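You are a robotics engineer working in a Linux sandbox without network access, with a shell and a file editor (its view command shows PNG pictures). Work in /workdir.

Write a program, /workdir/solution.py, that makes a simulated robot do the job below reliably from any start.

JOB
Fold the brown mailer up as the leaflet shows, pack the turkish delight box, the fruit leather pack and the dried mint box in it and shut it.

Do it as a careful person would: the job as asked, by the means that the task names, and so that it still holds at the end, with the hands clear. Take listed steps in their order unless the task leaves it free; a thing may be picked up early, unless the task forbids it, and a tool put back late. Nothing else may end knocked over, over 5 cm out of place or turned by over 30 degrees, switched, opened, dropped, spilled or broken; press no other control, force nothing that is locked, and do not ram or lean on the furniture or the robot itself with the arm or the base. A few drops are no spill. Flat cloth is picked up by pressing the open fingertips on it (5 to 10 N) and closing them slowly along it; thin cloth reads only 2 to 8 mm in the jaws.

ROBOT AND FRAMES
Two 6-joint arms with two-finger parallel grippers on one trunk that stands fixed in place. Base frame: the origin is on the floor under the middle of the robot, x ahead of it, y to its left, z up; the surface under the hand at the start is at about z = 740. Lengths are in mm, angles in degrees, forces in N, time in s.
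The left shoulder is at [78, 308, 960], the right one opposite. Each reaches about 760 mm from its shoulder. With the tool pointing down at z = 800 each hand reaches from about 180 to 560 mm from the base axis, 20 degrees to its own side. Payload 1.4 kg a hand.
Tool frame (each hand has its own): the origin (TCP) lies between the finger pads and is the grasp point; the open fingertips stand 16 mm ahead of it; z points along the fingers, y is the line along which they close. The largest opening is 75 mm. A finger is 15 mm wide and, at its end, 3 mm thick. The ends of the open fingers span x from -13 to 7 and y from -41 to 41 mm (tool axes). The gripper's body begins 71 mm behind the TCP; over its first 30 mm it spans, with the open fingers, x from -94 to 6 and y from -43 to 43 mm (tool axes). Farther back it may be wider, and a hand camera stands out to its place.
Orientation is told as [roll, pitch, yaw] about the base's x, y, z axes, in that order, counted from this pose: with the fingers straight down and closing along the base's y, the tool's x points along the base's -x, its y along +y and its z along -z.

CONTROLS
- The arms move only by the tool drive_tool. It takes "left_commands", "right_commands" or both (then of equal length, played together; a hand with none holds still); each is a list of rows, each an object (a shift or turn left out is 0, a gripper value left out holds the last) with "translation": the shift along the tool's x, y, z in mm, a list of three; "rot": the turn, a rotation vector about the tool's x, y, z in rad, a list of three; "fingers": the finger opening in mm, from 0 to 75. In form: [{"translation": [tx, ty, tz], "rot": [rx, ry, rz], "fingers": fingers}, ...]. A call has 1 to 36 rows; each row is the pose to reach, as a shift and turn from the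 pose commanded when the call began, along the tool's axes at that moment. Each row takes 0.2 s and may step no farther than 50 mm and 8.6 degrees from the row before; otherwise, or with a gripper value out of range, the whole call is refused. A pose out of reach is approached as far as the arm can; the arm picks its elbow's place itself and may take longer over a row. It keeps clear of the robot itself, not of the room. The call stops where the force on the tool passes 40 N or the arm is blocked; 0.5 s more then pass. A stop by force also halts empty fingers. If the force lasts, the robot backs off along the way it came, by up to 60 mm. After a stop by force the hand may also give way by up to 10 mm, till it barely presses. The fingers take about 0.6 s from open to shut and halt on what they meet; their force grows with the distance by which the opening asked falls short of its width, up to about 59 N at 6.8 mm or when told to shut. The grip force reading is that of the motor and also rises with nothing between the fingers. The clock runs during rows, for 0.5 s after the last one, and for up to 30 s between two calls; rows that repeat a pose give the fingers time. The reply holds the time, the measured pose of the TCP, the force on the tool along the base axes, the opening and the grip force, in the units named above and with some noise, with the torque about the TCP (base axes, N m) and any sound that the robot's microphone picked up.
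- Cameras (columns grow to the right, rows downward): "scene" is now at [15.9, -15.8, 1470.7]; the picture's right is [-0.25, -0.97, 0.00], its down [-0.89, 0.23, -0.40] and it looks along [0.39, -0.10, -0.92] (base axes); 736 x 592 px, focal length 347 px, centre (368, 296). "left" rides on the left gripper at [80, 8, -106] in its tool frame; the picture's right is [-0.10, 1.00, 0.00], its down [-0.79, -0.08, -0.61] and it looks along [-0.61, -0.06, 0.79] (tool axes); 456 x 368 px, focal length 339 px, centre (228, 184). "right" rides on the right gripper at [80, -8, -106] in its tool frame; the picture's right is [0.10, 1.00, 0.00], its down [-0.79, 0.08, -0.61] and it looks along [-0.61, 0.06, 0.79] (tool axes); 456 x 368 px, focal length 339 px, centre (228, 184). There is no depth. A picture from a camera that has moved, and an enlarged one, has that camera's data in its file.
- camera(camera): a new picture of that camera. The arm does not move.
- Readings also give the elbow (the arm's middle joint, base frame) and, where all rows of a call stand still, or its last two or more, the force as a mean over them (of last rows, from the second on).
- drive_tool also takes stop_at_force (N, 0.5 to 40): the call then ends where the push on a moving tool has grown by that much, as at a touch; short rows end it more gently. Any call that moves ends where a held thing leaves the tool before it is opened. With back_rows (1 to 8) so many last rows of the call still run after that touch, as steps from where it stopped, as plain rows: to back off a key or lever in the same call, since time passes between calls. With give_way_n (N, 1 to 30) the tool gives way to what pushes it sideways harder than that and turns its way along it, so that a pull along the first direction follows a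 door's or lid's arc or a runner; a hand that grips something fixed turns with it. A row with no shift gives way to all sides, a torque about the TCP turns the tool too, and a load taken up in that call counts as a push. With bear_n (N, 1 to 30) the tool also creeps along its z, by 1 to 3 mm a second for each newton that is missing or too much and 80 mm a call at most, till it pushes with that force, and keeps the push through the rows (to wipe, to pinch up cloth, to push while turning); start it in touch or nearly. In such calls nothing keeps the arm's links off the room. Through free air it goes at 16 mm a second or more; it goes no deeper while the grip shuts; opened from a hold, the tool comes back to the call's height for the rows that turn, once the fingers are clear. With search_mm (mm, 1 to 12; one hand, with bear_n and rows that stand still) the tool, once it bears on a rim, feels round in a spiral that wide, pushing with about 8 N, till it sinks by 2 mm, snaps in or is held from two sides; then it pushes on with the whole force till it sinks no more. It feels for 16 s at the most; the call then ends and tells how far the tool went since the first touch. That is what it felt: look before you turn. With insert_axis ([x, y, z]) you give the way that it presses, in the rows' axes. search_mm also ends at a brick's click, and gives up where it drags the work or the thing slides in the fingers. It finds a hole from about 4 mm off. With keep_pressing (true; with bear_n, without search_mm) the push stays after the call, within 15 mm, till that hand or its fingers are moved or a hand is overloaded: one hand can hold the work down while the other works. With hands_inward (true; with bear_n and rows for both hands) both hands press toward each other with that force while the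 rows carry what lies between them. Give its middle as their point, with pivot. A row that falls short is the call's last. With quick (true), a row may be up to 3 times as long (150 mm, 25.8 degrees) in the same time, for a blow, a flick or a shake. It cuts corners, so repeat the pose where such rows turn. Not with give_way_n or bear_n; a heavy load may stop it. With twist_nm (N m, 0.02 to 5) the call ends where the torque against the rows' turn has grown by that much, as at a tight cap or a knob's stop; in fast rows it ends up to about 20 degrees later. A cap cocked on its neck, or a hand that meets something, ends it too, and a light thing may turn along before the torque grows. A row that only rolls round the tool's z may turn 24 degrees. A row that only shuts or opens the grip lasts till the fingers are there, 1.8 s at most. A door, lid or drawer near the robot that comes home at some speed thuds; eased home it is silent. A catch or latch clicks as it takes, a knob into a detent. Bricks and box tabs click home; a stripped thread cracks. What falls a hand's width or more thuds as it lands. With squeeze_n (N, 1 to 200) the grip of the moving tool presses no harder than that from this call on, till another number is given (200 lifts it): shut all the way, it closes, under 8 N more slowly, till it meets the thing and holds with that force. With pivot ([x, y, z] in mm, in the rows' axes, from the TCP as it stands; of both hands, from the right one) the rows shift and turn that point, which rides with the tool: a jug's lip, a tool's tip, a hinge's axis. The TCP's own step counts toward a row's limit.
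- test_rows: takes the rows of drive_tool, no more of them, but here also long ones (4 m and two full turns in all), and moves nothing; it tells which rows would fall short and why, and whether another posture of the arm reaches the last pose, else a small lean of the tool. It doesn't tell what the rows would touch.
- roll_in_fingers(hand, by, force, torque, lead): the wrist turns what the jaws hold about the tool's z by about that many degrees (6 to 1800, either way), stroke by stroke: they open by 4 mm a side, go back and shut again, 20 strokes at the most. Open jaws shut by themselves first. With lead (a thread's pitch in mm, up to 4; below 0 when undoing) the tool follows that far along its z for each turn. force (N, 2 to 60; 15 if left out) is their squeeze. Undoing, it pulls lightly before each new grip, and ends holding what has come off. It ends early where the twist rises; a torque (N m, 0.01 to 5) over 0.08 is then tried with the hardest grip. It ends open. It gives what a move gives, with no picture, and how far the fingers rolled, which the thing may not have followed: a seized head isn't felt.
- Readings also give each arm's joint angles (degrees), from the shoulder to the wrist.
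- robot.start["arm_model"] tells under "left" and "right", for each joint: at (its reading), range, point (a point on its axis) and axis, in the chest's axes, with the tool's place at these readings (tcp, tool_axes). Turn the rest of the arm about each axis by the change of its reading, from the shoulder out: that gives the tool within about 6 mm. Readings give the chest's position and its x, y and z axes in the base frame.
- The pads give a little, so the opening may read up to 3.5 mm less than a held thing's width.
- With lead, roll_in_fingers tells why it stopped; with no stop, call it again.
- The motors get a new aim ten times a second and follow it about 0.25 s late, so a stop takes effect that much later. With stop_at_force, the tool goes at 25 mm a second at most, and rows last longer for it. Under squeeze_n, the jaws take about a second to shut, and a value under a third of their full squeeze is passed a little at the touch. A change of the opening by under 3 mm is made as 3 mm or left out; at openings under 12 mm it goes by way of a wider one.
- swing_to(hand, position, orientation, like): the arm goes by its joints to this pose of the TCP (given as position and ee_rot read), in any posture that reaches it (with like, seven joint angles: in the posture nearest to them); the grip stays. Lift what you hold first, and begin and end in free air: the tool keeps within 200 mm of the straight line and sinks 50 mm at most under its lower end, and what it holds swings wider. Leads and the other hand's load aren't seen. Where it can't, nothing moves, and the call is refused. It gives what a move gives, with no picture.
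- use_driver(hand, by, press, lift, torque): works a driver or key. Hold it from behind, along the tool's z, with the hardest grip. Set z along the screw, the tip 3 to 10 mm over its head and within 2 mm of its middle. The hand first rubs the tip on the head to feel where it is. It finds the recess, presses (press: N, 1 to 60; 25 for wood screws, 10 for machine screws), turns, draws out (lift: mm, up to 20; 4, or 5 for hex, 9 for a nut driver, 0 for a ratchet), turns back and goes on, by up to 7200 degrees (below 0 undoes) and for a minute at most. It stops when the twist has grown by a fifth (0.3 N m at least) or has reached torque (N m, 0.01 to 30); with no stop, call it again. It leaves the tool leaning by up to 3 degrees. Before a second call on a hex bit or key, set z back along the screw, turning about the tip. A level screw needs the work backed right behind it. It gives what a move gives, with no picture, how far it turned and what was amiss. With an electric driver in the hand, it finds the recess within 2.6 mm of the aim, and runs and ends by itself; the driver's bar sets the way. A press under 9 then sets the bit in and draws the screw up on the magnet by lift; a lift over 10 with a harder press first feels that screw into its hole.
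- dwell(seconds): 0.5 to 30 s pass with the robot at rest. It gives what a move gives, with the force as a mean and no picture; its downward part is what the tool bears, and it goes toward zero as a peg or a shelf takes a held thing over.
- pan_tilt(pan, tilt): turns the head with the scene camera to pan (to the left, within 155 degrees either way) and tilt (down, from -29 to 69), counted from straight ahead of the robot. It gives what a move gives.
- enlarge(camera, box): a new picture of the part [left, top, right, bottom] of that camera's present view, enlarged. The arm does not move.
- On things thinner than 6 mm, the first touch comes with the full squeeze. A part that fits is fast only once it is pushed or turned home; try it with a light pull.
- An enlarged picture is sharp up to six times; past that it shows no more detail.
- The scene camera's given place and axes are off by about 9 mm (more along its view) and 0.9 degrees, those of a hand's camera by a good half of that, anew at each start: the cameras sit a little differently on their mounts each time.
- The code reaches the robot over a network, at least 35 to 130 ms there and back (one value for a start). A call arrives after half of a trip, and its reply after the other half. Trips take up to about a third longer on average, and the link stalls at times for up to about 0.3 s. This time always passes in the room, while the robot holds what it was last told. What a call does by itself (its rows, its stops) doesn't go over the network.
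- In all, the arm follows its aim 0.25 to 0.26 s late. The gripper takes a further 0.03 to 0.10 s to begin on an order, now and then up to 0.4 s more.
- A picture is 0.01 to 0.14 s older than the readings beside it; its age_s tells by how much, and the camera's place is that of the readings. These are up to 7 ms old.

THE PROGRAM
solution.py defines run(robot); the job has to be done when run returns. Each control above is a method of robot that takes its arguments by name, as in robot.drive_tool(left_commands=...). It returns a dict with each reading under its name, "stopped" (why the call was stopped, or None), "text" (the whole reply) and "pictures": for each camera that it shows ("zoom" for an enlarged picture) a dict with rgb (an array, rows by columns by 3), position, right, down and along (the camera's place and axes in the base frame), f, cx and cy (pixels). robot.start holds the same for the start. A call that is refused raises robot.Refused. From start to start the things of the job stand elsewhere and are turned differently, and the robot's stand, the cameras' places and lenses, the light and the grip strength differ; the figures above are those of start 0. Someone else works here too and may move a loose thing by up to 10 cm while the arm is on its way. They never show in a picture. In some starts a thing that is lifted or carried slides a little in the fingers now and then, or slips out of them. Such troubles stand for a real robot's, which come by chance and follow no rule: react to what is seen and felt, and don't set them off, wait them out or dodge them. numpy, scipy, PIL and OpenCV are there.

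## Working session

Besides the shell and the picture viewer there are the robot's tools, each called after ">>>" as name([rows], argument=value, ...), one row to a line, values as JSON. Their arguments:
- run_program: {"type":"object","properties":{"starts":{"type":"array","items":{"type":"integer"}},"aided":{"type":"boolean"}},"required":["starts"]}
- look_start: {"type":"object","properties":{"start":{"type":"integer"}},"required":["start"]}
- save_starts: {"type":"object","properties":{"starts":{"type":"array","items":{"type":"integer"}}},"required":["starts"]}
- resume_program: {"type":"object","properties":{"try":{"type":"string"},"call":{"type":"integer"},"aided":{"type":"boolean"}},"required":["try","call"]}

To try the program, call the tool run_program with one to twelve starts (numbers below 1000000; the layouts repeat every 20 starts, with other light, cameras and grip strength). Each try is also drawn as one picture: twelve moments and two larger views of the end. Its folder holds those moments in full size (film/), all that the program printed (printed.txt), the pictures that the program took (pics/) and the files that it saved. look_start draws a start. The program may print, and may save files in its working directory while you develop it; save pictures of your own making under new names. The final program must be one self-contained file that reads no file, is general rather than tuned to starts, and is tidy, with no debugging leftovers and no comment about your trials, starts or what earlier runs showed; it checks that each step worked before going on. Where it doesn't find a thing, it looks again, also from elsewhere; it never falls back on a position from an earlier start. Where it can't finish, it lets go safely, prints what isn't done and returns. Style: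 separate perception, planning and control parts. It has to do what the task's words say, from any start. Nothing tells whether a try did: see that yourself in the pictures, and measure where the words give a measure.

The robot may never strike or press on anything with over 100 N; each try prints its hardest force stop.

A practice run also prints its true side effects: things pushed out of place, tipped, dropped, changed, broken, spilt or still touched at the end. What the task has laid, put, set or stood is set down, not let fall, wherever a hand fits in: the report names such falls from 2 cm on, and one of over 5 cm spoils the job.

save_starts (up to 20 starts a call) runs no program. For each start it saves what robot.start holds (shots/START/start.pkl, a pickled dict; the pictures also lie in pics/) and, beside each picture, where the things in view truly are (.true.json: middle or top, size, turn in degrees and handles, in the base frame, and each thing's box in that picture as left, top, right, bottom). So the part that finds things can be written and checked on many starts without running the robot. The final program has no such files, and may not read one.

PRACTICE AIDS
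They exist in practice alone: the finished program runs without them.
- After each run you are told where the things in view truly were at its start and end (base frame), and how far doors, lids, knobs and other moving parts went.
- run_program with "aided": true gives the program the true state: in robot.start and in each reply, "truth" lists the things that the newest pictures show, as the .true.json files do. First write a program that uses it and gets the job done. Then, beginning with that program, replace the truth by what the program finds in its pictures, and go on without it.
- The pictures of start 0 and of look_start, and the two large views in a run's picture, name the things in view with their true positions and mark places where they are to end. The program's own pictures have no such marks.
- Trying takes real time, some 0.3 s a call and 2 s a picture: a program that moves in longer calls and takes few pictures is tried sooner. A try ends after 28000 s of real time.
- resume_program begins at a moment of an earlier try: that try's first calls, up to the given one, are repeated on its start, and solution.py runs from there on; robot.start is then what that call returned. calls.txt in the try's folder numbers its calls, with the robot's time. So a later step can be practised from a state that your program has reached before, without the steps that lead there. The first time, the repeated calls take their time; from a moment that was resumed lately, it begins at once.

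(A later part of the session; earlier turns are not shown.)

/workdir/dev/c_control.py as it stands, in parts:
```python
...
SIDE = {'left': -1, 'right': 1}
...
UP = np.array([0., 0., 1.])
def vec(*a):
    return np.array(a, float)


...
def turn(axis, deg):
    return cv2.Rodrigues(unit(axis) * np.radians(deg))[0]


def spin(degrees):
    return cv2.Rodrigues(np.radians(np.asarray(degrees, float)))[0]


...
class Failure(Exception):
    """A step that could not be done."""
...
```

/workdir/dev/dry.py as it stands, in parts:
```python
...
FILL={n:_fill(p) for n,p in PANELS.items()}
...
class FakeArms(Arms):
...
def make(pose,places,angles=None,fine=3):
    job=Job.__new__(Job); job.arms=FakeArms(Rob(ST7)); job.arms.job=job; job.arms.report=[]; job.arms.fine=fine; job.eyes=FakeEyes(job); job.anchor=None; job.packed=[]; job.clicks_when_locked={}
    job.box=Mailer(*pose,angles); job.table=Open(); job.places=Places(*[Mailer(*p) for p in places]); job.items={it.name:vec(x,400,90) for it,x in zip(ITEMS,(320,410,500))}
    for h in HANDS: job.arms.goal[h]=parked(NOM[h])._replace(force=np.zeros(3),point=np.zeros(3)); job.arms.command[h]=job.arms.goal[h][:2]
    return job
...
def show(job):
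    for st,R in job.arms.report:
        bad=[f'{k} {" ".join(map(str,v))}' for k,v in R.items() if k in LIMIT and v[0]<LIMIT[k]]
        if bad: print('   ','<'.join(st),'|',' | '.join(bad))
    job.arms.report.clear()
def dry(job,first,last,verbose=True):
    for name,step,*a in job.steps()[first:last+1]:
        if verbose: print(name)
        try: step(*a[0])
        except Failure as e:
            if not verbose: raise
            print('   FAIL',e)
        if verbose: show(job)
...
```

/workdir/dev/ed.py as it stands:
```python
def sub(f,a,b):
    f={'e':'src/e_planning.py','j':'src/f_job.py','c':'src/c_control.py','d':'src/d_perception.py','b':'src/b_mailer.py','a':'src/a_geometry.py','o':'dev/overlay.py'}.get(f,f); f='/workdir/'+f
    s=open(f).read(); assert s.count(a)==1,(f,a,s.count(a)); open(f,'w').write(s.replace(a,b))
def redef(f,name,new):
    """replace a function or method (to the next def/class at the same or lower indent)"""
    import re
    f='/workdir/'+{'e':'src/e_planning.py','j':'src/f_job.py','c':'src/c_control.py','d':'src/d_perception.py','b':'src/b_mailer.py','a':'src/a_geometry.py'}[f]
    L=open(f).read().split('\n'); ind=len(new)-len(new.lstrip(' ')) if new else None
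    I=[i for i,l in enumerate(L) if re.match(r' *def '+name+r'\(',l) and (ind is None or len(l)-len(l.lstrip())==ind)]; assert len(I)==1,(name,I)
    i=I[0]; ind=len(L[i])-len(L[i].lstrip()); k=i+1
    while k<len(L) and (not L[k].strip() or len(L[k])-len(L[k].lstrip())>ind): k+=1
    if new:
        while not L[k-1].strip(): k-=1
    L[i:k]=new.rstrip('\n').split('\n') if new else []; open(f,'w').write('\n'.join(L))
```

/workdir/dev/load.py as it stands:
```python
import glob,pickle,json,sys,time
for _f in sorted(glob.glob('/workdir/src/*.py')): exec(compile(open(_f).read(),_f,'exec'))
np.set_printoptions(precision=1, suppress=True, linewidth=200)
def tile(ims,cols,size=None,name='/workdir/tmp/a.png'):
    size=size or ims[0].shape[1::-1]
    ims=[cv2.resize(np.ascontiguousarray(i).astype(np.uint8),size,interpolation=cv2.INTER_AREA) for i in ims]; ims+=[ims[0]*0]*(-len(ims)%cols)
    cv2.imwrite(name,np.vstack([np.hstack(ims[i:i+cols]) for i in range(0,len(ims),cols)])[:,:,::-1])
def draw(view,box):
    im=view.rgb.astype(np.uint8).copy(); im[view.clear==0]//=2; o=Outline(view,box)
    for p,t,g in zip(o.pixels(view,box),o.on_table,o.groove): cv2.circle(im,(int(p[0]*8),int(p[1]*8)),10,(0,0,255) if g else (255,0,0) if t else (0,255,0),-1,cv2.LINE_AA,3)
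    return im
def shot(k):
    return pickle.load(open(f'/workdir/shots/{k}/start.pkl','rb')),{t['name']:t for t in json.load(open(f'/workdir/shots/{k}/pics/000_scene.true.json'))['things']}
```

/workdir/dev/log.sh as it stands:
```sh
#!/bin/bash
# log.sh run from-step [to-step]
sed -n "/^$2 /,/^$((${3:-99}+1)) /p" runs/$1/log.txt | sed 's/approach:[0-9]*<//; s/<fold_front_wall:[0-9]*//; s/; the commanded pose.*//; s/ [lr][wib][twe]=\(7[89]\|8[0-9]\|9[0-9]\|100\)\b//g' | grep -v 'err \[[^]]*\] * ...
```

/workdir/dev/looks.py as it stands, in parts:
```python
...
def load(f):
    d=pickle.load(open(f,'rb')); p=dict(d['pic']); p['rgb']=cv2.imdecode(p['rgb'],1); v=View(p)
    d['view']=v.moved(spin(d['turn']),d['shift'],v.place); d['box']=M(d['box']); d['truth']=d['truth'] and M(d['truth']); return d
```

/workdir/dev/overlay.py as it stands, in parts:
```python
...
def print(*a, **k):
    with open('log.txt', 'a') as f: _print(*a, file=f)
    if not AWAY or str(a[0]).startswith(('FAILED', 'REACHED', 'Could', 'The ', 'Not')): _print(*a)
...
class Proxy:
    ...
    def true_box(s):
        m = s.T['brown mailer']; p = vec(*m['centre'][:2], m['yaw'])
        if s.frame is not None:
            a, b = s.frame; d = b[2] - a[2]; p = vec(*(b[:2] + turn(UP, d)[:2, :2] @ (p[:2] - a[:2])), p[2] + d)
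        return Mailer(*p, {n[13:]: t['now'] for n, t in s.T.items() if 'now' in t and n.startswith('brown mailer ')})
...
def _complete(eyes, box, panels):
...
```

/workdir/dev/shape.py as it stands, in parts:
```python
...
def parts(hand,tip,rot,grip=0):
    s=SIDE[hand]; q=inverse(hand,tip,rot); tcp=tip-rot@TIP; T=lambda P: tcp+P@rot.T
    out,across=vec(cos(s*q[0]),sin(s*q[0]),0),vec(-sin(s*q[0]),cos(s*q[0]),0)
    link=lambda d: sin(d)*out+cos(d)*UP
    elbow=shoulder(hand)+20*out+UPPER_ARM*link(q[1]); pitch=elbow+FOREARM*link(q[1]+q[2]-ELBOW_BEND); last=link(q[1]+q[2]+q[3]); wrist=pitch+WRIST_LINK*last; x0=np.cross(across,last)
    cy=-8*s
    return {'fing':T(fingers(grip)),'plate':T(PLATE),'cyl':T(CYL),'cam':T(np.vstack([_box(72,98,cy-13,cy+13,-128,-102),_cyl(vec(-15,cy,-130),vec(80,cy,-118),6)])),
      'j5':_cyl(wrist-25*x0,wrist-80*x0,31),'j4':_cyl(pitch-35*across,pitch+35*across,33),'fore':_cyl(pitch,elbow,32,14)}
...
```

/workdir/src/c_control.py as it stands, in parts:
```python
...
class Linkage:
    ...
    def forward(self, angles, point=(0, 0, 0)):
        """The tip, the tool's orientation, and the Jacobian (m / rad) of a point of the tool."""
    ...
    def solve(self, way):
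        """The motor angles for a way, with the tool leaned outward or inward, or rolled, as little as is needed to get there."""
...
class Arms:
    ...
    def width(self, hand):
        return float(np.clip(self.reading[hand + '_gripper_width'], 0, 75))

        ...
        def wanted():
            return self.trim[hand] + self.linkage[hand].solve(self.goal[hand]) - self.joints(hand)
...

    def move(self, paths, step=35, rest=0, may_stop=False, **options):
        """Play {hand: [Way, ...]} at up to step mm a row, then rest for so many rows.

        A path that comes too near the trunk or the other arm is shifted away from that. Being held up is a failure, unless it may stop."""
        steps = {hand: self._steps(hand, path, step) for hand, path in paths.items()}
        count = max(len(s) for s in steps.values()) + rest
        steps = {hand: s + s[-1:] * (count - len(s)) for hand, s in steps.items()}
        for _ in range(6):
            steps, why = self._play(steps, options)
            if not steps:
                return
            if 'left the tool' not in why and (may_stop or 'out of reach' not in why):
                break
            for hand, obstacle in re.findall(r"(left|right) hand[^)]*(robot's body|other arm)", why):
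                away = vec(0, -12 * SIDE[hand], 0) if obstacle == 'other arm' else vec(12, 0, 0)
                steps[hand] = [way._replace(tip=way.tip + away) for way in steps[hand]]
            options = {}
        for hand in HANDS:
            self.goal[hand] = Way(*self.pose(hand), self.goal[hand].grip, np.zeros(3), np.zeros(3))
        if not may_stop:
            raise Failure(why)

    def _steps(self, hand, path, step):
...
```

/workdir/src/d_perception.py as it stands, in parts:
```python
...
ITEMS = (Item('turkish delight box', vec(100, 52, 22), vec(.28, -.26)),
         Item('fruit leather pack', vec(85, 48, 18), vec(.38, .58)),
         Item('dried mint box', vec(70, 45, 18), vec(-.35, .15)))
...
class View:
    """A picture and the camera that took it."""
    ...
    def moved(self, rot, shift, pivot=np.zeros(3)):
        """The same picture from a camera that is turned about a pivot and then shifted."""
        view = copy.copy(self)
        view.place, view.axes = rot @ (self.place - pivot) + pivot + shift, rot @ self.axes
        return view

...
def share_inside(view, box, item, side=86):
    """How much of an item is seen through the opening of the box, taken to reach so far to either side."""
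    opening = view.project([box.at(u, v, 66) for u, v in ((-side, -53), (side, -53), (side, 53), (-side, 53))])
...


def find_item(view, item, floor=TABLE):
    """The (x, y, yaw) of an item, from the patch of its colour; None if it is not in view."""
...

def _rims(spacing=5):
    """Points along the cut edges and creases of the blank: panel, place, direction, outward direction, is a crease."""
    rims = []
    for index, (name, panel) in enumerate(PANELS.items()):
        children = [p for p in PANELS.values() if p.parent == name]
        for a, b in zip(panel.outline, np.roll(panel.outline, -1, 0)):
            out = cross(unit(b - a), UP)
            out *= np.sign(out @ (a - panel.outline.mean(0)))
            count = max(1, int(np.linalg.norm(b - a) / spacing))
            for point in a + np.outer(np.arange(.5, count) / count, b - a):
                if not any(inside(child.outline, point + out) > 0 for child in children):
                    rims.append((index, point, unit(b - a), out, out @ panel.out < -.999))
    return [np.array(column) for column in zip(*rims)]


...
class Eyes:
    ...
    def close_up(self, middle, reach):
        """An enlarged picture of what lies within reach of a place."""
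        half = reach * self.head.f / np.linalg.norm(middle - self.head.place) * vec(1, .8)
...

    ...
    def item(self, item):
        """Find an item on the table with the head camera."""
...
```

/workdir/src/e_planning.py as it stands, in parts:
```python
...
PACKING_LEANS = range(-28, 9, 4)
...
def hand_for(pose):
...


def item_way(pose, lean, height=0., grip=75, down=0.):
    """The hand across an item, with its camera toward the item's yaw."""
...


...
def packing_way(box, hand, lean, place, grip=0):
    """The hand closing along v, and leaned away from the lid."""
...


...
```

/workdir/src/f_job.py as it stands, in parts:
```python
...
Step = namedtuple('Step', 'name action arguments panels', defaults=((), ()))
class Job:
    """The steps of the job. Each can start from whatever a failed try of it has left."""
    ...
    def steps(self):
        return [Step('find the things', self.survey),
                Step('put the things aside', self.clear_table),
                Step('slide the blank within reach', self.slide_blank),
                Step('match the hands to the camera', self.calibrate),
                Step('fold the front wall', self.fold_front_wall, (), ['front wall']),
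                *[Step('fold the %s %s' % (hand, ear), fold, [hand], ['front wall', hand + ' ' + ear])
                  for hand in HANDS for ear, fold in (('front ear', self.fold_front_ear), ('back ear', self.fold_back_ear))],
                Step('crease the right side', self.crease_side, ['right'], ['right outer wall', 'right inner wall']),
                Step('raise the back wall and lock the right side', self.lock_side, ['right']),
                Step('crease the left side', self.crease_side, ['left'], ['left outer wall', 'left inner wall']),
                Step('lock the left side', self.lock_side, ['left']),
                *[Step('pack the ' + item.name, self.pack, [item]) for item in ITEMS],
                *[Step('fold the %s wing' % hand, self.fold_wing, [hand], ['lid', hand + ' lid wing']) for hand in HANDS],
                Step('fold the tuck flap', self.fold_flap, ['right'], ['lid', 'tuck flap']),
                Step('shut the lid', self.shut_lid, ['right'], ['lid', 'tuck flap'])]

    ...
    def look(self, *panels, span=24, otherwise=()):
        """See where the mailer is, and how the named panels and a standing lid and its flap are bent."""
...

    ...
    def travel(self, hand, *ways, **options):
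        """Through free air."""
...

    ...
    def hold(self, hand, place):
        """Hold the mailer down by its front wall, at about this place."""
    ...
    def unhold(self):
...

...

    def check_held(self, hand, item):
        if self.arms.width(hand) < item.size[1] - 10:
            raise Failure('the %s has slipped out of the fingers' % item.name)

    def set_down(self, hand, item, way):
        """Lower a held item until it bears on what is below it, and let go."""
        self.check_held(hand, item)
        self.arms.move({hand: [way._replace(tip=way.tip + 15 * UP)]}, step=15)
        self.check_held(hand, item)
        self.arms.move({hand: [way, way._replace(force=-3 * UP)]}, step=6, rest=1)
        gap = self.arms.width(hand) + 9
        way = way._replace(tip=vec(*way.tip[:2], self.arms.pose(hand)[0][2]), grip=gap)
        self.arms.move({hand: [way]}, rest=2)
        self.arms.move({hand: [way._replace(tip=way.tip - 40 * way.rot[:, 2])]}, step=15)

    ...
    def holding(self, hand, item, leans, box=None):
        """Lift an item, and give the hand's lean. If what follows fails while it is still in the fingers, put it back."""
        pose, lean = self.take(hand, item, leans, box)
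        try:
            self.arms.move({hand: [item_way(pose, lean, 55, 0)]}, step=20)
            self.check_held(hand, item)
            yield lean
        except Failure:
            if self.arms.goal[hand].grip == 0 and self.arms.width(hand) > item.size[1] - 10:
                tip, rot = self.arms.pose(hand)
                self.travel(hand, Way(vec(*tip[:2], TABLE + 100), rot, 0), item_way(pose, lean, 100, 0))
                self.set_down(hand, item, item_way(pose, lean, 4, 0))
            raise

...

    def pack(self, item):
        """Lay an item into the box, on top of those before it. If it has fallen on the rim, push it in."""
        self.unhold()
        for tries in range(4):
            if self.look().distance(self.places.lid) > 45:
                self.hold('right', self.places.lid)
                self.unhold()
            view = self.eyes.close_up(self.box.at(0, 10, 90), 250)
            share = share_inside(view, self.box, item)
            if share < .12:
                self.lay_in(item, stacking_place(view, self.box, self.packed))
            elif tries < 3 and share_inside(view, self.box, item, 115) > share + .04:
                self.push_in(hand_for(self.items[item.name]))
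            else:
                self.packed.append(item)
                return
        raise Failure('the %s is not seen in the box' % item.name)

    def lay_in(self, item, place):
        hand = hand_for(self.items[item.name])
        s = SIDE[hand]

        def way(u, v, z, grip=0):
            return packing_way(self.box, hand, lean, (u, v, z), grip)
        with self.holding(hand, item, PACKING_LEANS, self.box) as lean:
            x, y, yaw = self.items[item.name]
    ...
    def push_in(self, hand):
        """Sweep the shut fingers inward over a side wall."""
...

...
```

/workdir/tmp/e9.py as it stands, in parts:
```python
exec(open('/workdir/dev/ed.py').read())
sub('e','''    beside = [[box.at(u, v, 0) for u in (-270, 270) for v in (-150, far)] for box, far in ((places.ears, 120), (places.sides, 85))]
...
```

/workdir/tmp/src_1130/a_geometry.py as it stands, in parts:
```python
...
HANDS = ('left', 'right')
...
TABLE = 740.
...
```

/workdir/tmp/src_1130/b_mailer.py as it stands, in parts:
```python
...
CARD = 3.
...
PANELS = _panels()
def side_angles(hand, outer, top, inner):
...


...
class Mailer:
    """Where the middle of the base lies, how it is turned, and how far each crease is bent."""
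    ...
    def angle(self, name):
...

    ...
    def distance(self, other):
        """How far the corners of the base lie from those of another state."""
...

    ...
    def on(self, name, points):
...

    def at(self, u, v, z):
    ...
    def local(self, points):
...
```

```bash
cd /workdir; for r in 130_start120 131_start122; do grep -v "err \[" runs/$r/log.txt | cut -c1-170 | head -24; done; ls runs/130_start120/look* | tr '\n' ' '; echo; ls runs/131_start122/look* | head -16 | tr '\n' ' '; dev/log.sh 132_start143 10
```

```text
13 pack the turkish delight box t=1016
   SLIP made at -75
   lies at [-59.6  -5.9  52. ] {'size': [100.0, 52.0, 22.0], 'yaw': -96.0, 'tilt': 55}
Could not pack the turkish delight box: the turkish delight box has slipped out of the fingers.
14 pack the fruit leather pack t=1147
   SLIP made at -135
   lies at [-135.5  -18.3    9. ] {'size': [85.0, 48.0, 18.0], 'yaw': -88.0, 'tilt': 0}
Could not pack the fruit leather pack: the fruit leather pack has slipped out of the fingers.
15 pack the dried mint box t=1292
   SLIP made at -40
   lies at [-39.7 -46.6  46. ] {'size': [70.0, 45.0, 18.0], 'yaw': 92.0, 'tilt': 99}
Could not pack the dried mint box: the dried mint box has slipped out of the fingers.
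Could not pack the dried mint box: the dried mint box is not in view.
Could not pack the dried mint box: the dried mint box is not in view.
Could not pack the dried mint box: the dried mint box is not in view.
Could not pack the dried mint box: the dried mint box is not in view.
13 pack the turkish delight box t=1046
   SLIP made at -30
   lies at [-35.9 -12.5  14. ] {'size': [100.0, 52.0, 22.0], 'yaw': 90.0, 'tilt': 0}
Could not pack the turkish delight box: the turkish delight box has slipped out of the fingers.
14 pack the fruit leather pack t=1138
   SLIP made at -100
   lies at [-171.   -27.6    9. ] {'size': [85.0, 48.0, 18.0], 'yaw': 107.0, 'tilt': 180}
Could not pack the fruit leather pack: the fruit leather pack has slipped out of the fingers.
15 pack the dried mint box t=1269
   SLIP made at -75
   lies at [-72.  -21.9  67. ] {'size': [70.0, 45.0, 18.0], 'yaw': 91.0, 'tilt': 28}
Could not pack the dried mint box: the dried mint box has slipped out of the fingers.
16 fold the left wing t=1363
17 fold the right wing t=1438
  [585] fold_wing:2002 [378.9  -5.7 -90.5] t0 lid=2 tuck=1 lwt=80 liw=99 rlw=69 rwt=79 BAD [ 0.5  1.5 -0. ] lid-4 tuck+15 rlw+8
18 fold the tuck flap t=1526
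19 shut the lid t=1566
  [644] shut_lid:2070 [361.9 -11.6 -91.5] t0 lid=34? tuck=68 lwt=80 liw=99 rwt=79 riw=101 BAD [-1.5  1.1 -0.2] lid+0 tuck-8
Could not shut the lid: the lid stands at 34 degrees.
  [653]  [361.9 -11.6 -91.5] t0 lid=48? tuck=68 lwt=80 liw=99 rwt=79 riw=101 BAD [-1.4  1.2 -0.2] lid+0 tuck-62
  [656] shut_lid:2056 [361.9 -11.6 -91.5] t0 lid=48? tuck=68 lwt=80 liw=99 rwt=79 riw=101 BAD [-1.5  1.2 -0.2] lid+0 tuck-61
  [658] tuck_flap:2041<shut_lid:2060 [361.9 -11.6 -91.5] t0 lid=32 tuck=68 lwt=80 liw=99 rwt=79 riw=101 BAD [1.2 0.1 0.6] lid+16 tuck-60
Could not shut the lid: the lid stands at 28 degrees.
Could not shut the lid: the mailer does not keep its place.
runs/130_start120/look0399.pkl runs/130_start120/look0402.pkl runs/130_start120/look0412.pkl runs/130_start120/look0427.pkl runs/130_start120/look0431.pkl runs/130_start120/look0435.pkl runs/130_start120/look0438.pkl runs/130_start120/look0447.pkl runs/130_start120/look0458.pkl runs/130_start120/look0476.pkl runs/130_start120/look0483.pkl runs/130_start120/look0486.pkl runs/130_start120/look0494.pkl runs/130_start120/look0505.pkl runs/130_start120/look0522.pkl runs/130_start120/look0539.pkl runs/130_start120/look0556.pkl 
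runs/131_start122/look0416.pkl runs/131_start122/look0419.pkl runs/131_start122/look0429.pkl runs/131_start122/look0444.pkl runs/131_start122/look0449.pkl runs/131_start122/look0457.pkl runs/131_start122/look0470.pkl runs/131_start122/look0488.pkl runs/131_start122/look0495.pkl runs/131_start122/look0498.pkl runs/131_start122/look0506.pkl runs/131_start122/look0519.pkl runs/131_start122/look0523.pkl runs/131_start122/look0529.pkl runs/131_start122/look0533.pkl runs/131_start122/look0537.pkl 10 raise the back wall and lock the right side t=735
  [293] unhold:1536<raise_back_wall:1896 [322.5 -42.6 -92.6] t0 F=86 err [1.8 1.5 0.1] F-1
  [319] lock_side:1968 [362.9  -1.  -90.6] t0 lid=-2 tuck=3? row=41? err [1.6 1.3 0.6] lid-1 tuck+0 row+0
   STOP 324 press_home:1924<roll_side:1944 stopped in row 2 (right hand): the held thing left the tool
   STOP 333 press_home:1924<roll_side:1944 stopped in row 7 (right hand): the held thing left the tool
  [342] lock_side:1968 [364.9  -2.1 -89.6] t0 lid=-2 tuck=3? row=52? err [1.5 1.1 0.2] lid-0 tuck+0 row+0
   STOP 347 press_home:1924<roll_side:1944 stopped in row 7 (right hand): the held thing left the tool
   STOP 348 _stay:433<press_home:1924 stopped (right hand): the held thing left the tool
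   STOP 350 press_home:1924<roll_side:1944 stopped in row 2 (right hand): the held thing left the tool
   STOP 355 press_home:1924<roll_side:1944 stopped in row 3 (right hand): the held thing left the tool
   STOP 362 press_home:1929<roll_side:1944 stopped in row 6 (right hand): the held thing left the tool
    367 heard: click, click
  [378] lock_side:1982 [381.9  -3.2 -83.6] t0 lid=-2? tuck=-0? row=90 err [2.4 1.6 1.1] lid+0 tuck+0 row-0
11 crease the left side t=951
  [382] pinch:1489<hold:1515 [381.9  -3.2 -83.6] t0 lid=-1 tuck=0 err [2.3 1.6 1.1] lid+1 tuck+0
  [386] hold:1517<crease_side:1870 [385.9  -2.3 -82.6] t0 lid=-1 tuck=3? err [2.1 1.8 0.7] lid+0 tuck+0
  [390] hold:1521<crease_side:1870 [363.9  -7.  -90.6] t0 lid=-1 tuck=3? err [1.4 1.7 0.1] lid-0 tuck+0
  [405] crease_side:1889 [360.9 -10.  -91.6] t0 lid=-2 tuck=3? low=42? liw=40 err [2.  1.  0.9] lid-0 tuck+0 low+0 liw-1
12 lock the left side t=1010
  [409] lock_side:1968 [360.9 -10.  -91.6] t0 lid=-2 tuck=3? low=49? liw=40 err [2.1 1.8 0.5] lid-0 tuck+0 low+0
   STOP 414 press_home:1924<roll_side:1944 stopped in row 3 (left hand): the held thing left the tool
   STOP 422 press_home:1927<roll_side:1944 stopped in row 6 (left hand): the held thing left the tool
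    428 heard: click, click
  [436] lock_side:1982 [364.9 -10.1 -92.6] t0 lid=-1 tuck=-6? low=90? err [2.2 2.  0.8] lid+1 tuck+0 low+0
REACHED 12 t=1062
```

```bash
cd /workdir; cat > tmp/e1.py <<'E'
exec(open('/workdir/dev/ed.py').read())
redef('e','packing_way','''def packing_way(box, hand, lean, place, grip=0, back=12):
    """The hand closing along v, and leaned back from the lid."""
    return box.way(place, turn(box.axes[:, 0], back) @ item_way((0, 0, box.yaw + 90 - 90 * SIDE[hand]), lean).rot, grip)
''')
redef('e','stacking_place','')
sub('d','''def _rims(''','''def place_in_box(view, box, item, floor):
    """The (u, v) of an item that lies so high in the box, as far as the fingers can follow it there."""
    pose = find_item(view, item, TABLE + floor)
    return vec(0, 6) if pose is None else np.clip(box.local((*pose[:2], TABLE))[:2], (-40, -6), (40, 12))


def _rims(''')
sub('j','''    def set_down(self, hand, item, way):
        """Lower a held item until it bears on what is below it, and let go."""
        self.check_held(hand, item)
        self.arms.move({hand: [way._replace(tip=way.tip + 15 * UP)]}, step=15)
''','''    def set_down(self, hand, item, way, via=()):
        """Lower a held item until it bears on what is below it, and let go."""
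        self.check_held(hand, item)
        self.arms.move({hand: [*via, way._replace(tip=way.tip + 15 * UP)]}, step=18, resume=False)
''')
redef('j','pack','''    def pack(self, item):
        """Lay an item into the box, on top of those before it. One that has fallen on the rim or into the box is put right."""
        hand, floor, laid = hand_for(self.items[item.name]), CARD + sum(other.size[2] for other in self.packed), False
        self.unhold()
        for tries in range(5):
            if self.look().distance(self.places.lid) > 45:
                self.hold('right', self.places.lid)
                self.unhold()
            view = self.eyes.close_up(self.box.at(0, 10, 90), 250)
            share, place = share_inside(view, self.box, item), vec(0, 6, floor)
            if self.packed:
                place[:2] = place_in_box(view, self.box, self.packed[-1], floor - self.packed[-1].size[2]).clip(-20, 20)
            if share < .05:
                self.lay_in(hand, item, place)
            elif tries < 3 and share_inside(view, self.box, item, 115) > share + .04:
                self.push_in(hand)
                continue
            elif not laid:
                self.reseat(hand, item, vec(*place_in_box(view, self.box, item, floor), floor), place)
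            else:
                self.packed.append(item)
                return
            laid = True
        raise Failure('the %s is not seen in the box' % item.name)
''')
redef('j','lay_in','''    def lay_in(self, hand, item, place):
        s = SIDE[hand]

        def way(u, v, z, grip=0):
            return packing_way(self.box, hand, lean, (u, v, z), grip)
        with self.holding(hand, item, PACKING_LEANS, self.box) as lean:
            x, y, yaw = self.items[item.name]
            self.travel(hand, item_way((min(x, 560), -s * max(abs(y), 260), yaw), lean, 70, 0), way(s * 240, -20, 94))
            self.check_held(hand, item)
            if self.look().distance(self.places.lid) > 70:
                raise Failure('the mailer has been moved')
            self.travel(hand, way(s * 240, -20, 94), way(s * 165, place[1] - 3, 94))
            self.set_down(hand, item, way(*place + 9 * UP), [way(place[0] + s * 15, place[1] - 3, 94)])
        self.arms.move({hand: [way(place[0], -15, 115, None), way(s * 240, -20, 120, 75)]}, step=25)

    def reseat(self, hand, item, lying, place):
        """Take up an item that has fallen into the box, and set it down in its place."""
        def way(at, height, grip=item.size[1] + 16):
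            return packing_way(self.box, hand, -12, at + height * UP, grip, 4)
        beside, above = way(vec(SIDE[hand] * 240, -20, 0), 115), way(lying * (1, 1, 0), 115)
        self.travel(hand, beside, above)
        self.arms.move({hand: [way(lying, 10)]}, step=10, rest=1)
        self.arms.move({hand: [way(lying, 10, 0)]}, rest=5, squeeze_n=12)
        if self.holds(hand, item):
            self.set_down(hand, item, way(place, 11, 0), [way(lying, 25, 0)])
        else:
            self.arms.move({hand: [way(lying, 10)]}, rest=2)
        self.arms.move({hand: [above._replace(grip=None), beside]}, step=25)
''')
sub('j','''    def check_held(self, hand, item):
        if self.arms.width(hand) < item.size[1] - 10:
''','''    def holds(self, hand, item):
        return self.arms.goal[hand].grip == 0 and self.arms.width(hand) > item.size[1] - 10

    def check_held(self, hand, item):
        if not self.holds(hand, item):
''')
sub('j',"            if self.arms.goal[hand].grip == 0 and self.arms.width(hand) > item.size[1] - 10:\n                tip","            if self.holds(hand, item):\n                tip")
sub('j',"Step('shut the lid', self.shut_lid, ['right'], ['lid', 'tuck flap'])","Step('shut the lid', self.shut_lid, ['right'], ['lid'])")
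sub('c',"def move(self, paths, step=35, rest=0, may_stop=False, **options):","def move(self, paths, step=35, rest=0, may_stop=False, resume=True, **options):")
sub('c',"Being held up is a failure, unless it may stop.","Being held up is a failure, unless it may stop.\n        Where the grip is lost, the path is resumed, unless that is not wanted.")
sub('c',"            if 'left the tool' not in why and (may_stop or 'out of reach' not in why):","            if not (resume and 'left the tool' in why or not may_stop and 'out of reach' in why):")
E
python3 tmp/e1.py; sed -n '/def move/,/def _steps/p' src/c_control.py; cat > tmp/g.py <<'E'
exec(open('/workdir/dev/load.py').read())
np.set_printoptions(precision=2); ims=[]
for f in ['130_start120/look0427','130_start120/look0431','130_start120/look0522','131_start122/look0444','131_start122/look0519','131_start122/look0523']:
    L=pickle.load(open('runs/'+f+'.pkl','rb')); p=dict(L['pic']); p['rgb']=cv2.imdecode(p['rgb'],1); v=View(p); v=v.moved(spin(L['turn']),L['shift'],v.place)
    b=Mailer(*L['truth'][1]); print(f,vec(*[share_inside(v,b,it) for it in ITEMS]),vec(*[share_inside(v,b,it,115) for it in ITEMS]),[place_in_box(v,b,it,z) for it,z in zip(ITEMS,(3,25,43))]); ims.append(v.rgb[100:500,130:600])
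tile(ims,3,(420,357))
E
python3 tmp/g.py
```

```text
    def move(self, paths, step=35, rest=0, may_stop=False, resume=True, **options):
        """Play {hand: [Way, ...]} at up to step mm a row, then rest for so many rows.

        A path that comes too near the trunk or the other arm is shifted away from that. Being held up is a failure, unless it may stop.
        Where the grip is lost, the path is resumed, unless that is not wanted."""
        steps = {hand: self._steps(hand, path, step) for hand, path in paths.items()}
        count = max(len(s) for s in steps.values()) + rest
        steps = {hand: s + s[-1:] * (count - len(s)) for hand, s in steps.items()}
        for _ in range(6):
            steps, why = self._play(steps, options)
            if not steps:
                return
            if not (resume and 'left the tool' in why or not may_stop and 'out of reach' in why):
                break
            for hand, obstacle in re.findall(r"(left|right) hand[^)]*(robot's body|other arm)", why):
                away = vec(0, -12 * SIDE[hand], 0) if obstacle == 'other arm' else vec(12, 0, 0)
                steps[hand] = [way._replace(tip=way.tip + away) for way in steps[hand]]
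            options = {}
        for hand in HANDS:
            self.goal[hand] = Way(*self.pose(hand), self.goal[hand].grip, np.zeros(3), np.zeros(3))
        if not may_stop:
            raise Failure(why)

    def _steps(self, hand, path, step):
130_start120/look0427 [0.69 0.   0.  ] [0.84 0.   0.  ] [array([-40.,  12.]), array([0., 6.]), array([0., 6.])]
130_start120/look0431 [0.82 0.   0.  ] [0.9 0.  0. ] [array([-40.,  12.]), array([0., 6.]), array([0., 6.])]
130_start120/look0522 [0.14 1.03 0.  ] [0.14 1.03 0.  ] [array([0., 6.]), array([-36.45,   8.19]), array([0., 6.])]
131_start122/look0444 [0.91 0.   0.  ] [0.9 0.  0. ] [array([-28.38,  -6.  ]), array([0., 6.]), array([0., 6.])]
131_start122/look0519 [0.18 0.66 0.86] [0.18 0.66 1.06] [array([0., 6.]), array([0., 6.]), array([-40.,  -6.])]
131_start122/look0523 [0.13 0.79 0.52] [0.13 0.79 0.52] [array([0., 6.]), array([-29.32,   2.62]), array([0., 6.])]
```

View /workdir/tmp/a.png

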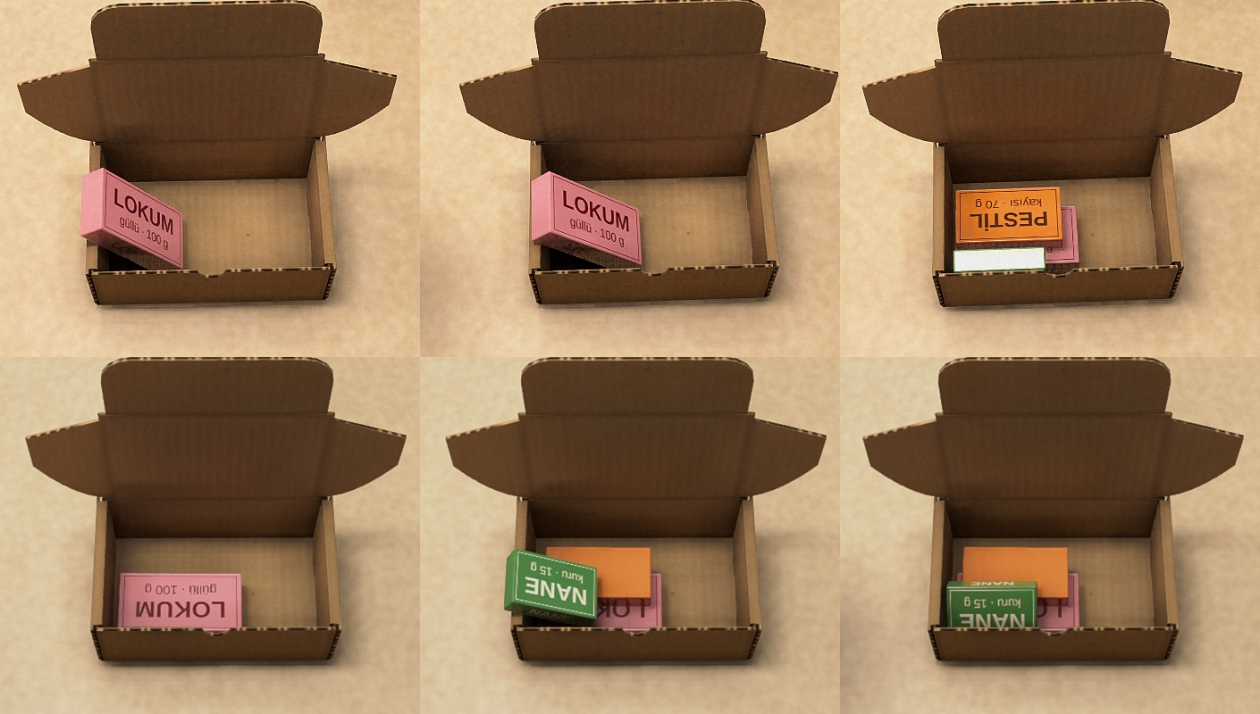

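```bash
cd /workdir; cat > tmp/e1.py <<'E'
exec(open('/workdir/dev/ed.py').read())
redef('j','push_in','')
redef('j','pack','''    def pack(self, item):
        """Lay an item into the box, on top of those before it. One that has fallen on the rim or into the box is put right."""
        hand, floor, laid = hand_for(self.items[item.name]), CARD + sum(other.size[2] for other in self.packed), False
        self.unhold()
        for tries in range(5):
            if self.look().distance(self.places.lid) > 45:
                self.hold('right', self.places.lid)
                self.unhold()
            view = self.eyes.close_up(self.box.at(0, 10, 90), 250)
            share, place = share_inside(view, self.box, item), vec(0, 6, floor)
            if self.packed:
                place[:2] = place_in_box(view, self.box, self.packed[-1], floor - self.packed[-1].size[2]).clip(-16, 16)
            if share < .05:
                self.lay_in(hand, item, place)
            elif tries < 3 and share_inside(view, self.box, item, 115) > share + .04:
                self.reseat(hand, item, vec(SIDE[hand] * 58, 2, 38), place, 75, (8, -28))
            elif not laid:
                self.reseat(hand, item, vec(*place_in_box(view, self.box, item, floor), floor), place, item.size[1] + 16, (-12, -12))
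            else:
                self.packed.append(item)
                return
            laid = True
        raise Failure('the %s is not seen in the box' % item.name)
''')
redef('j','reseat','''    def reseat(self, hand, item, lying, place, gap, leans):
        """Take up an item where it has fallen, level it by going from one lean to another, and set it down in its place."""
        def way(at, height, grip=gap, lean=leans[0]):
            return packing_way(self.box, hand, lean, at + height * UP, grip, 4)
        beside, above = way(vec(SIDE[hand] * 240, -20, 0), 115), way(lying * (1, 1, 0), 115)
        self.travel(hand, beside, above)
        self.arms.move({hand: [way(lying, 10)]}, step=10, rest=1)
        self.arms.move({hand: [way(lying, 10, 0)]}, rest=5, squeeze_n=12)
        if self.holds(hand, item):
            over = vec(*place[:2], max(lying[2], place[2]))
            self.set_down(hand, item, way(place, 10, 0, leans[1]), [way(lying, 22, 0), way(over, 22, 0), way(over, 25, 0, leans[1])])
        else:
            self.arms.move({hand: [way(lying, 10)]}, rest=2)
        self.arms.move({hand: [above._replace(grip=None), beside]}, step=25)
''')
E
python3 tmp/e1.py; cat > dev/patch.py <<'E'

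SLIPS = {}
_set0 = Job.set_down
def _set(self, hand, item, way, via=()):
    f = sys._getframe(1)
    if f.f_code.co_name == 'lay_in' and SLIPS.get(item.name[0]) is not None:
        u = SLIPS.pop(item.name[0]); v = self.box.local(via[0].tip)[1]
        w = f.f_locals['way'](u, v, 94); self.arms.move({hand: [w]}, step=18); print('   SLIP made at', u)
        self.arms.move({hand: [w._replace(grip=self.arms.width(hand) + 10)]}, rest=3); self.arms.move({hand: [w]}, rest=3)
    _set0(self, hand, item, way, via)
Job.set_down = _set
_share0 = share_inside
def share_inside(view, box, item, side=86):
    s = _share0(view, box, item, side)
    if side == 86:
        R = sys._getframe(1).f_locals['self'].eyes.robot; t = R.T.get(item.name)
        if t and s > 0: print('   share %.2f' % s, item.name, R.true_box().local(t['centre']), 'yaw', t['yaw'], 'tilt', t['tilt'])
    return s
_lever0 = Job.lever_front_wall
def _lever(self, hand):
    held = _lever0(self, hand); R = self.eyes.robot
    self.eyes.close_up(self.box.at(0, -60, 0), 200); _complete(self.eyes, self.box, ['front wall']); print('   lever', held, R.true_box().angle('front wall'))
    return held
Job.lever_front_wall = _lever
_run2 = run
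def run(robot):
    rng = np.random.default_rng(int(abs(robot.start['left_position'][0] * 10 + robot.start['right_position'][1] * 1000)))
    if rng.random() < .6: SLIPS.update({k: int(rng.uniform(-105, -5)) for k in rng.permutation(list('tfd'))[:2]})
    print('slips planned', SLIPS)
    _run2(robot)
E
sed -i 's/if n in (.check_held.,.holding.): return 50./if n=="holds": return 50./' dev/dry.py
cat > tmp/g.py <<'E'
__name__='x'
exec(open('/workdir/dev/dry.py').read())
P=[(385,0,-90)]*4
A={'front wall':90,'back wall':90,**{h+e:90 for h in HANDS for e in (' front ear',' back ear')},**side_angles('right',90,90,90),**side_angles('left',90,90,90)}
job=make(P[0],P,A,fine=1)
seq=iter([0,1,1, .8,1,1,1,1,1, 1,1,1,1,1,1,1])
def share_inside(*a): return next(seq)
mv=FakeArms.move
card={k:job.box.on(k,FILL[k]) for k in PANELS if k!='base'}
def move(s,paths,step=35,**o):
    for h,p in paths.items():
        best=(99,)
        for w in s._steps(h,p,step):
            t,r,_=s.linkage[h].forward(s.linkage[h].solve(w))
            for k,Q in parts(h,t,r,w.grip if w.grip else 48).items():
                T=cKDTree(Q)
                for c,X in card.items(): best=min(best,(round(T.query(X,distance_upper_bound=60)[0].clip(0,99).min()-1.5),k,c))
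        if best[0]<20: print('  ',sys._getframe(1).f_code.co_name,sys._getframe(1).f_lineno,best)
    mv(s,paths,step,**{k:v for k,v in o.items()})
FakeArms.move=move
for it in ITEMS: print(it.name); job.pack(it)
show(job)
E
python3 tmp/g.py
```

```text
turkish delight box
   travel 61 (12, 'fing', 'tuck flap')
   set_down 274 (7, 'fing', 'front wall')
   set_down 276 (0, 'fing', 'front wall')
   set_down 279 (0, 'fing', 'front wall')
   set_down 280 (0, 'fing', 'front wall')
   lay_in 360 (14, 'fing', 'front wall')
fruit leather pack
   travel 61 (-1, 'fing', 'left lid wing')
   reseat 368 (-1, 'fing', 'lid')
   reseat 369 (0, 'fing', 'lid')
   set_down 274 (-1, 'fing', 'lid')
   set_down 276 (-1, 'fing', 'lid')
   set_down 279 (-1, 'fing', 'lid')
   set_down 280 (-1, 'fing', 'lid')
   reseat 375 (-1, 'fing', 'lid')
dried mint box
   travel 61 (-1, 'fing', 'left lid wing')
   reseat 368 (-1, 'fing', 'tuck flap')
   reseat 369 (-1, 'fing', 'lid')
   set_down 274 (-1, 'fing', 'lid')
   set_down 276 (-1, 'fing', 'lid')
   set_down 279 (-1, 'fing', 'lid')
   set_down 280 (-1, 'fing', 'lid')
   reseat 375 (-1, 'fing', 'tuck flap')
```

```bash
cd /workdir && ls && cat mk.sh && wc -l src/* && cat dev/patch.py && cat tmp/g.py
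```

```text
__pycache__
dev
mk.sh
pics
runs
shots
solution.py
src
start0
tmp
z.sh
#!/bin/bash
# mk.sh                                   : the final program
# mk.sh first last trust retry [try[:first[:last]] ...] : with the development overlay; resumes from those tries' states
cd /workdir; cat src/*.py > solution.py
if [ -n "$1" ]; then
 cat dev/overlay.py >> solution.py; echo "FIRST, LAST, TRUST, RETRY, AWAY = $1, $2, '$3', $4, ${AWAY:-0}" >> solution.py
 echo "STATES = {}" >> solution.py
 for a in "${@:5}"; do IFS=: read t f l <<< "$a"; f=${f:-$1}; l=${l:-$2}
  s=$(ls runs/$t/state${f}_*.txt | head -1); n=${s##*_}; n=${n%.txt}
  tm=$(python3 -c "
import re,sys
for x in open('runs/$t/calls.txt'):
    m=re.findall(r'[\d.]+',x)
    if m and m[0]=='$n': print([y for y in m[1:] if '.' in y][0].rstrip('.')); break")
  echo "STATES[$tm] = $f, $l, b'$(cat $s)'" >> solution.py; echo "resume runs/$t call $n (t=$tm)"; done
 [ -f dev/patch.py ] && cat dev/patch.py >> solution.py
fi
python3 -m py_compile solution.py
    91 src/a_geometry.py
   106 src/b_mailer.py
   244 src/c_control.py
   538 src/d_perception.py
   379 src/e_planning.py
   739 src/f_job.py
  2097 total

SLIPS = {}
_set0 = Job.set_down
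def _set(self, hand, item, way, via=()):
    f = sys._getframe(1)
    if f.f_code.co_name == 'lay_in' and SLIPS.get(item.name[0]) is not None:
        u = SLIPS.pop(item.name[0]); v = self.box.local(via[0].tip)[1]
        w = f.f_locals['way'](u, v, 94); self.arms.move({hand: [w]}, step=18); print('   SLIP made at', u)
        self.arms.move({hand: [w._replace(grip=self.arms.width(hand) + 10)]}, rest=3); self.arms.move({hand: [w]}, rest=3)
    _set0(self, hand, item, way, via)
Job.set_down = _set
_share0 = share_inside
def share_inside(view, box, item, side=86):
    s = _share0(view, box, item, side)
    if side == 86:
        R = sys._getframe(1).f_locals['self'].eyes.robot; t = R.T.get(item.name)
        if t and s > 0: print('   share %.2f' % s, item.name, R.true_box().local(t['centre']), 'yaw', t['yaw'], 'tilt', t['tilt'])
    return s
_lever0 = Job.lever_front_wall
def _lever(self, hand):
    held = _lever0(self, hand); R = self.eyes.robot
    self.eyes.close_up(self.box.at(0, -60, 0), 200); _complete(self.eyes, self.box, ['front wall']); print('   lever', held, R.true_box().angle('front wall'))
    return held
Job.lever_front_wall = _lever
_run2 = run
def run(robot):
    rng = np.random.default_rng(int(abs(robot.start['left_position'][0] * 10 + robot.start['right_position'][1] * 1000)))
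    if rng.random() < .6: SLIPS.update({k: int(rng.uniform(-105, -5)) for k in rng.permutation(list('tfd'))[:2]})
    print('slips planned', SLIPS)
    _run2(robot)
__name__='x'
exec(open('/workdir/dev/dry.py').read())
P=[(385,0,-90)]*4
A={'front wall':90,'back wall':90,**{h+e:90 for h in HANDS for e in (' front ear',' back ear')},**side_angles('right',90,90,90),**side_angles('left',90,90,90)}
job=make(P[0],P,A,fine=1)
seq=iter([0,1,1, .8,1,1,1,1,1, 1,1,1,1,1,1,1])
def share_inside(*a): return next(seq)
mv=FakeArms.move
card={k:job.box.on(k,FILL[k]) for k in PANELS if k!='base'}
def move(s,paths,step=35,**o):
    for h,p in paths.items():
        best=(99,)
        for w in s._steps(h,p,step):
            t,r,_=s.linkage[h].forward(s.linkage[h].solve(w))
            for k,Q in parts(h,t,r,w.grip if w.grip else 48).items():
                T=cKDTree(Q)
                for c,X in card.items(): best=min(best,(round(T.query(X,distance_upper_bound=60)[0].clip(0,99).min()-1.5),k,c))
        if best[0]<20: print('  ',sys._getframe(1).f_code.co_name,sys._getframe(1).f_lineno,best)
    mv(s,paths,step,**{k:v for k,v in o.items()})
FakeArms.move=move
for it in ITEMS: print(it.name); job.pack(it)
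show(job)
```

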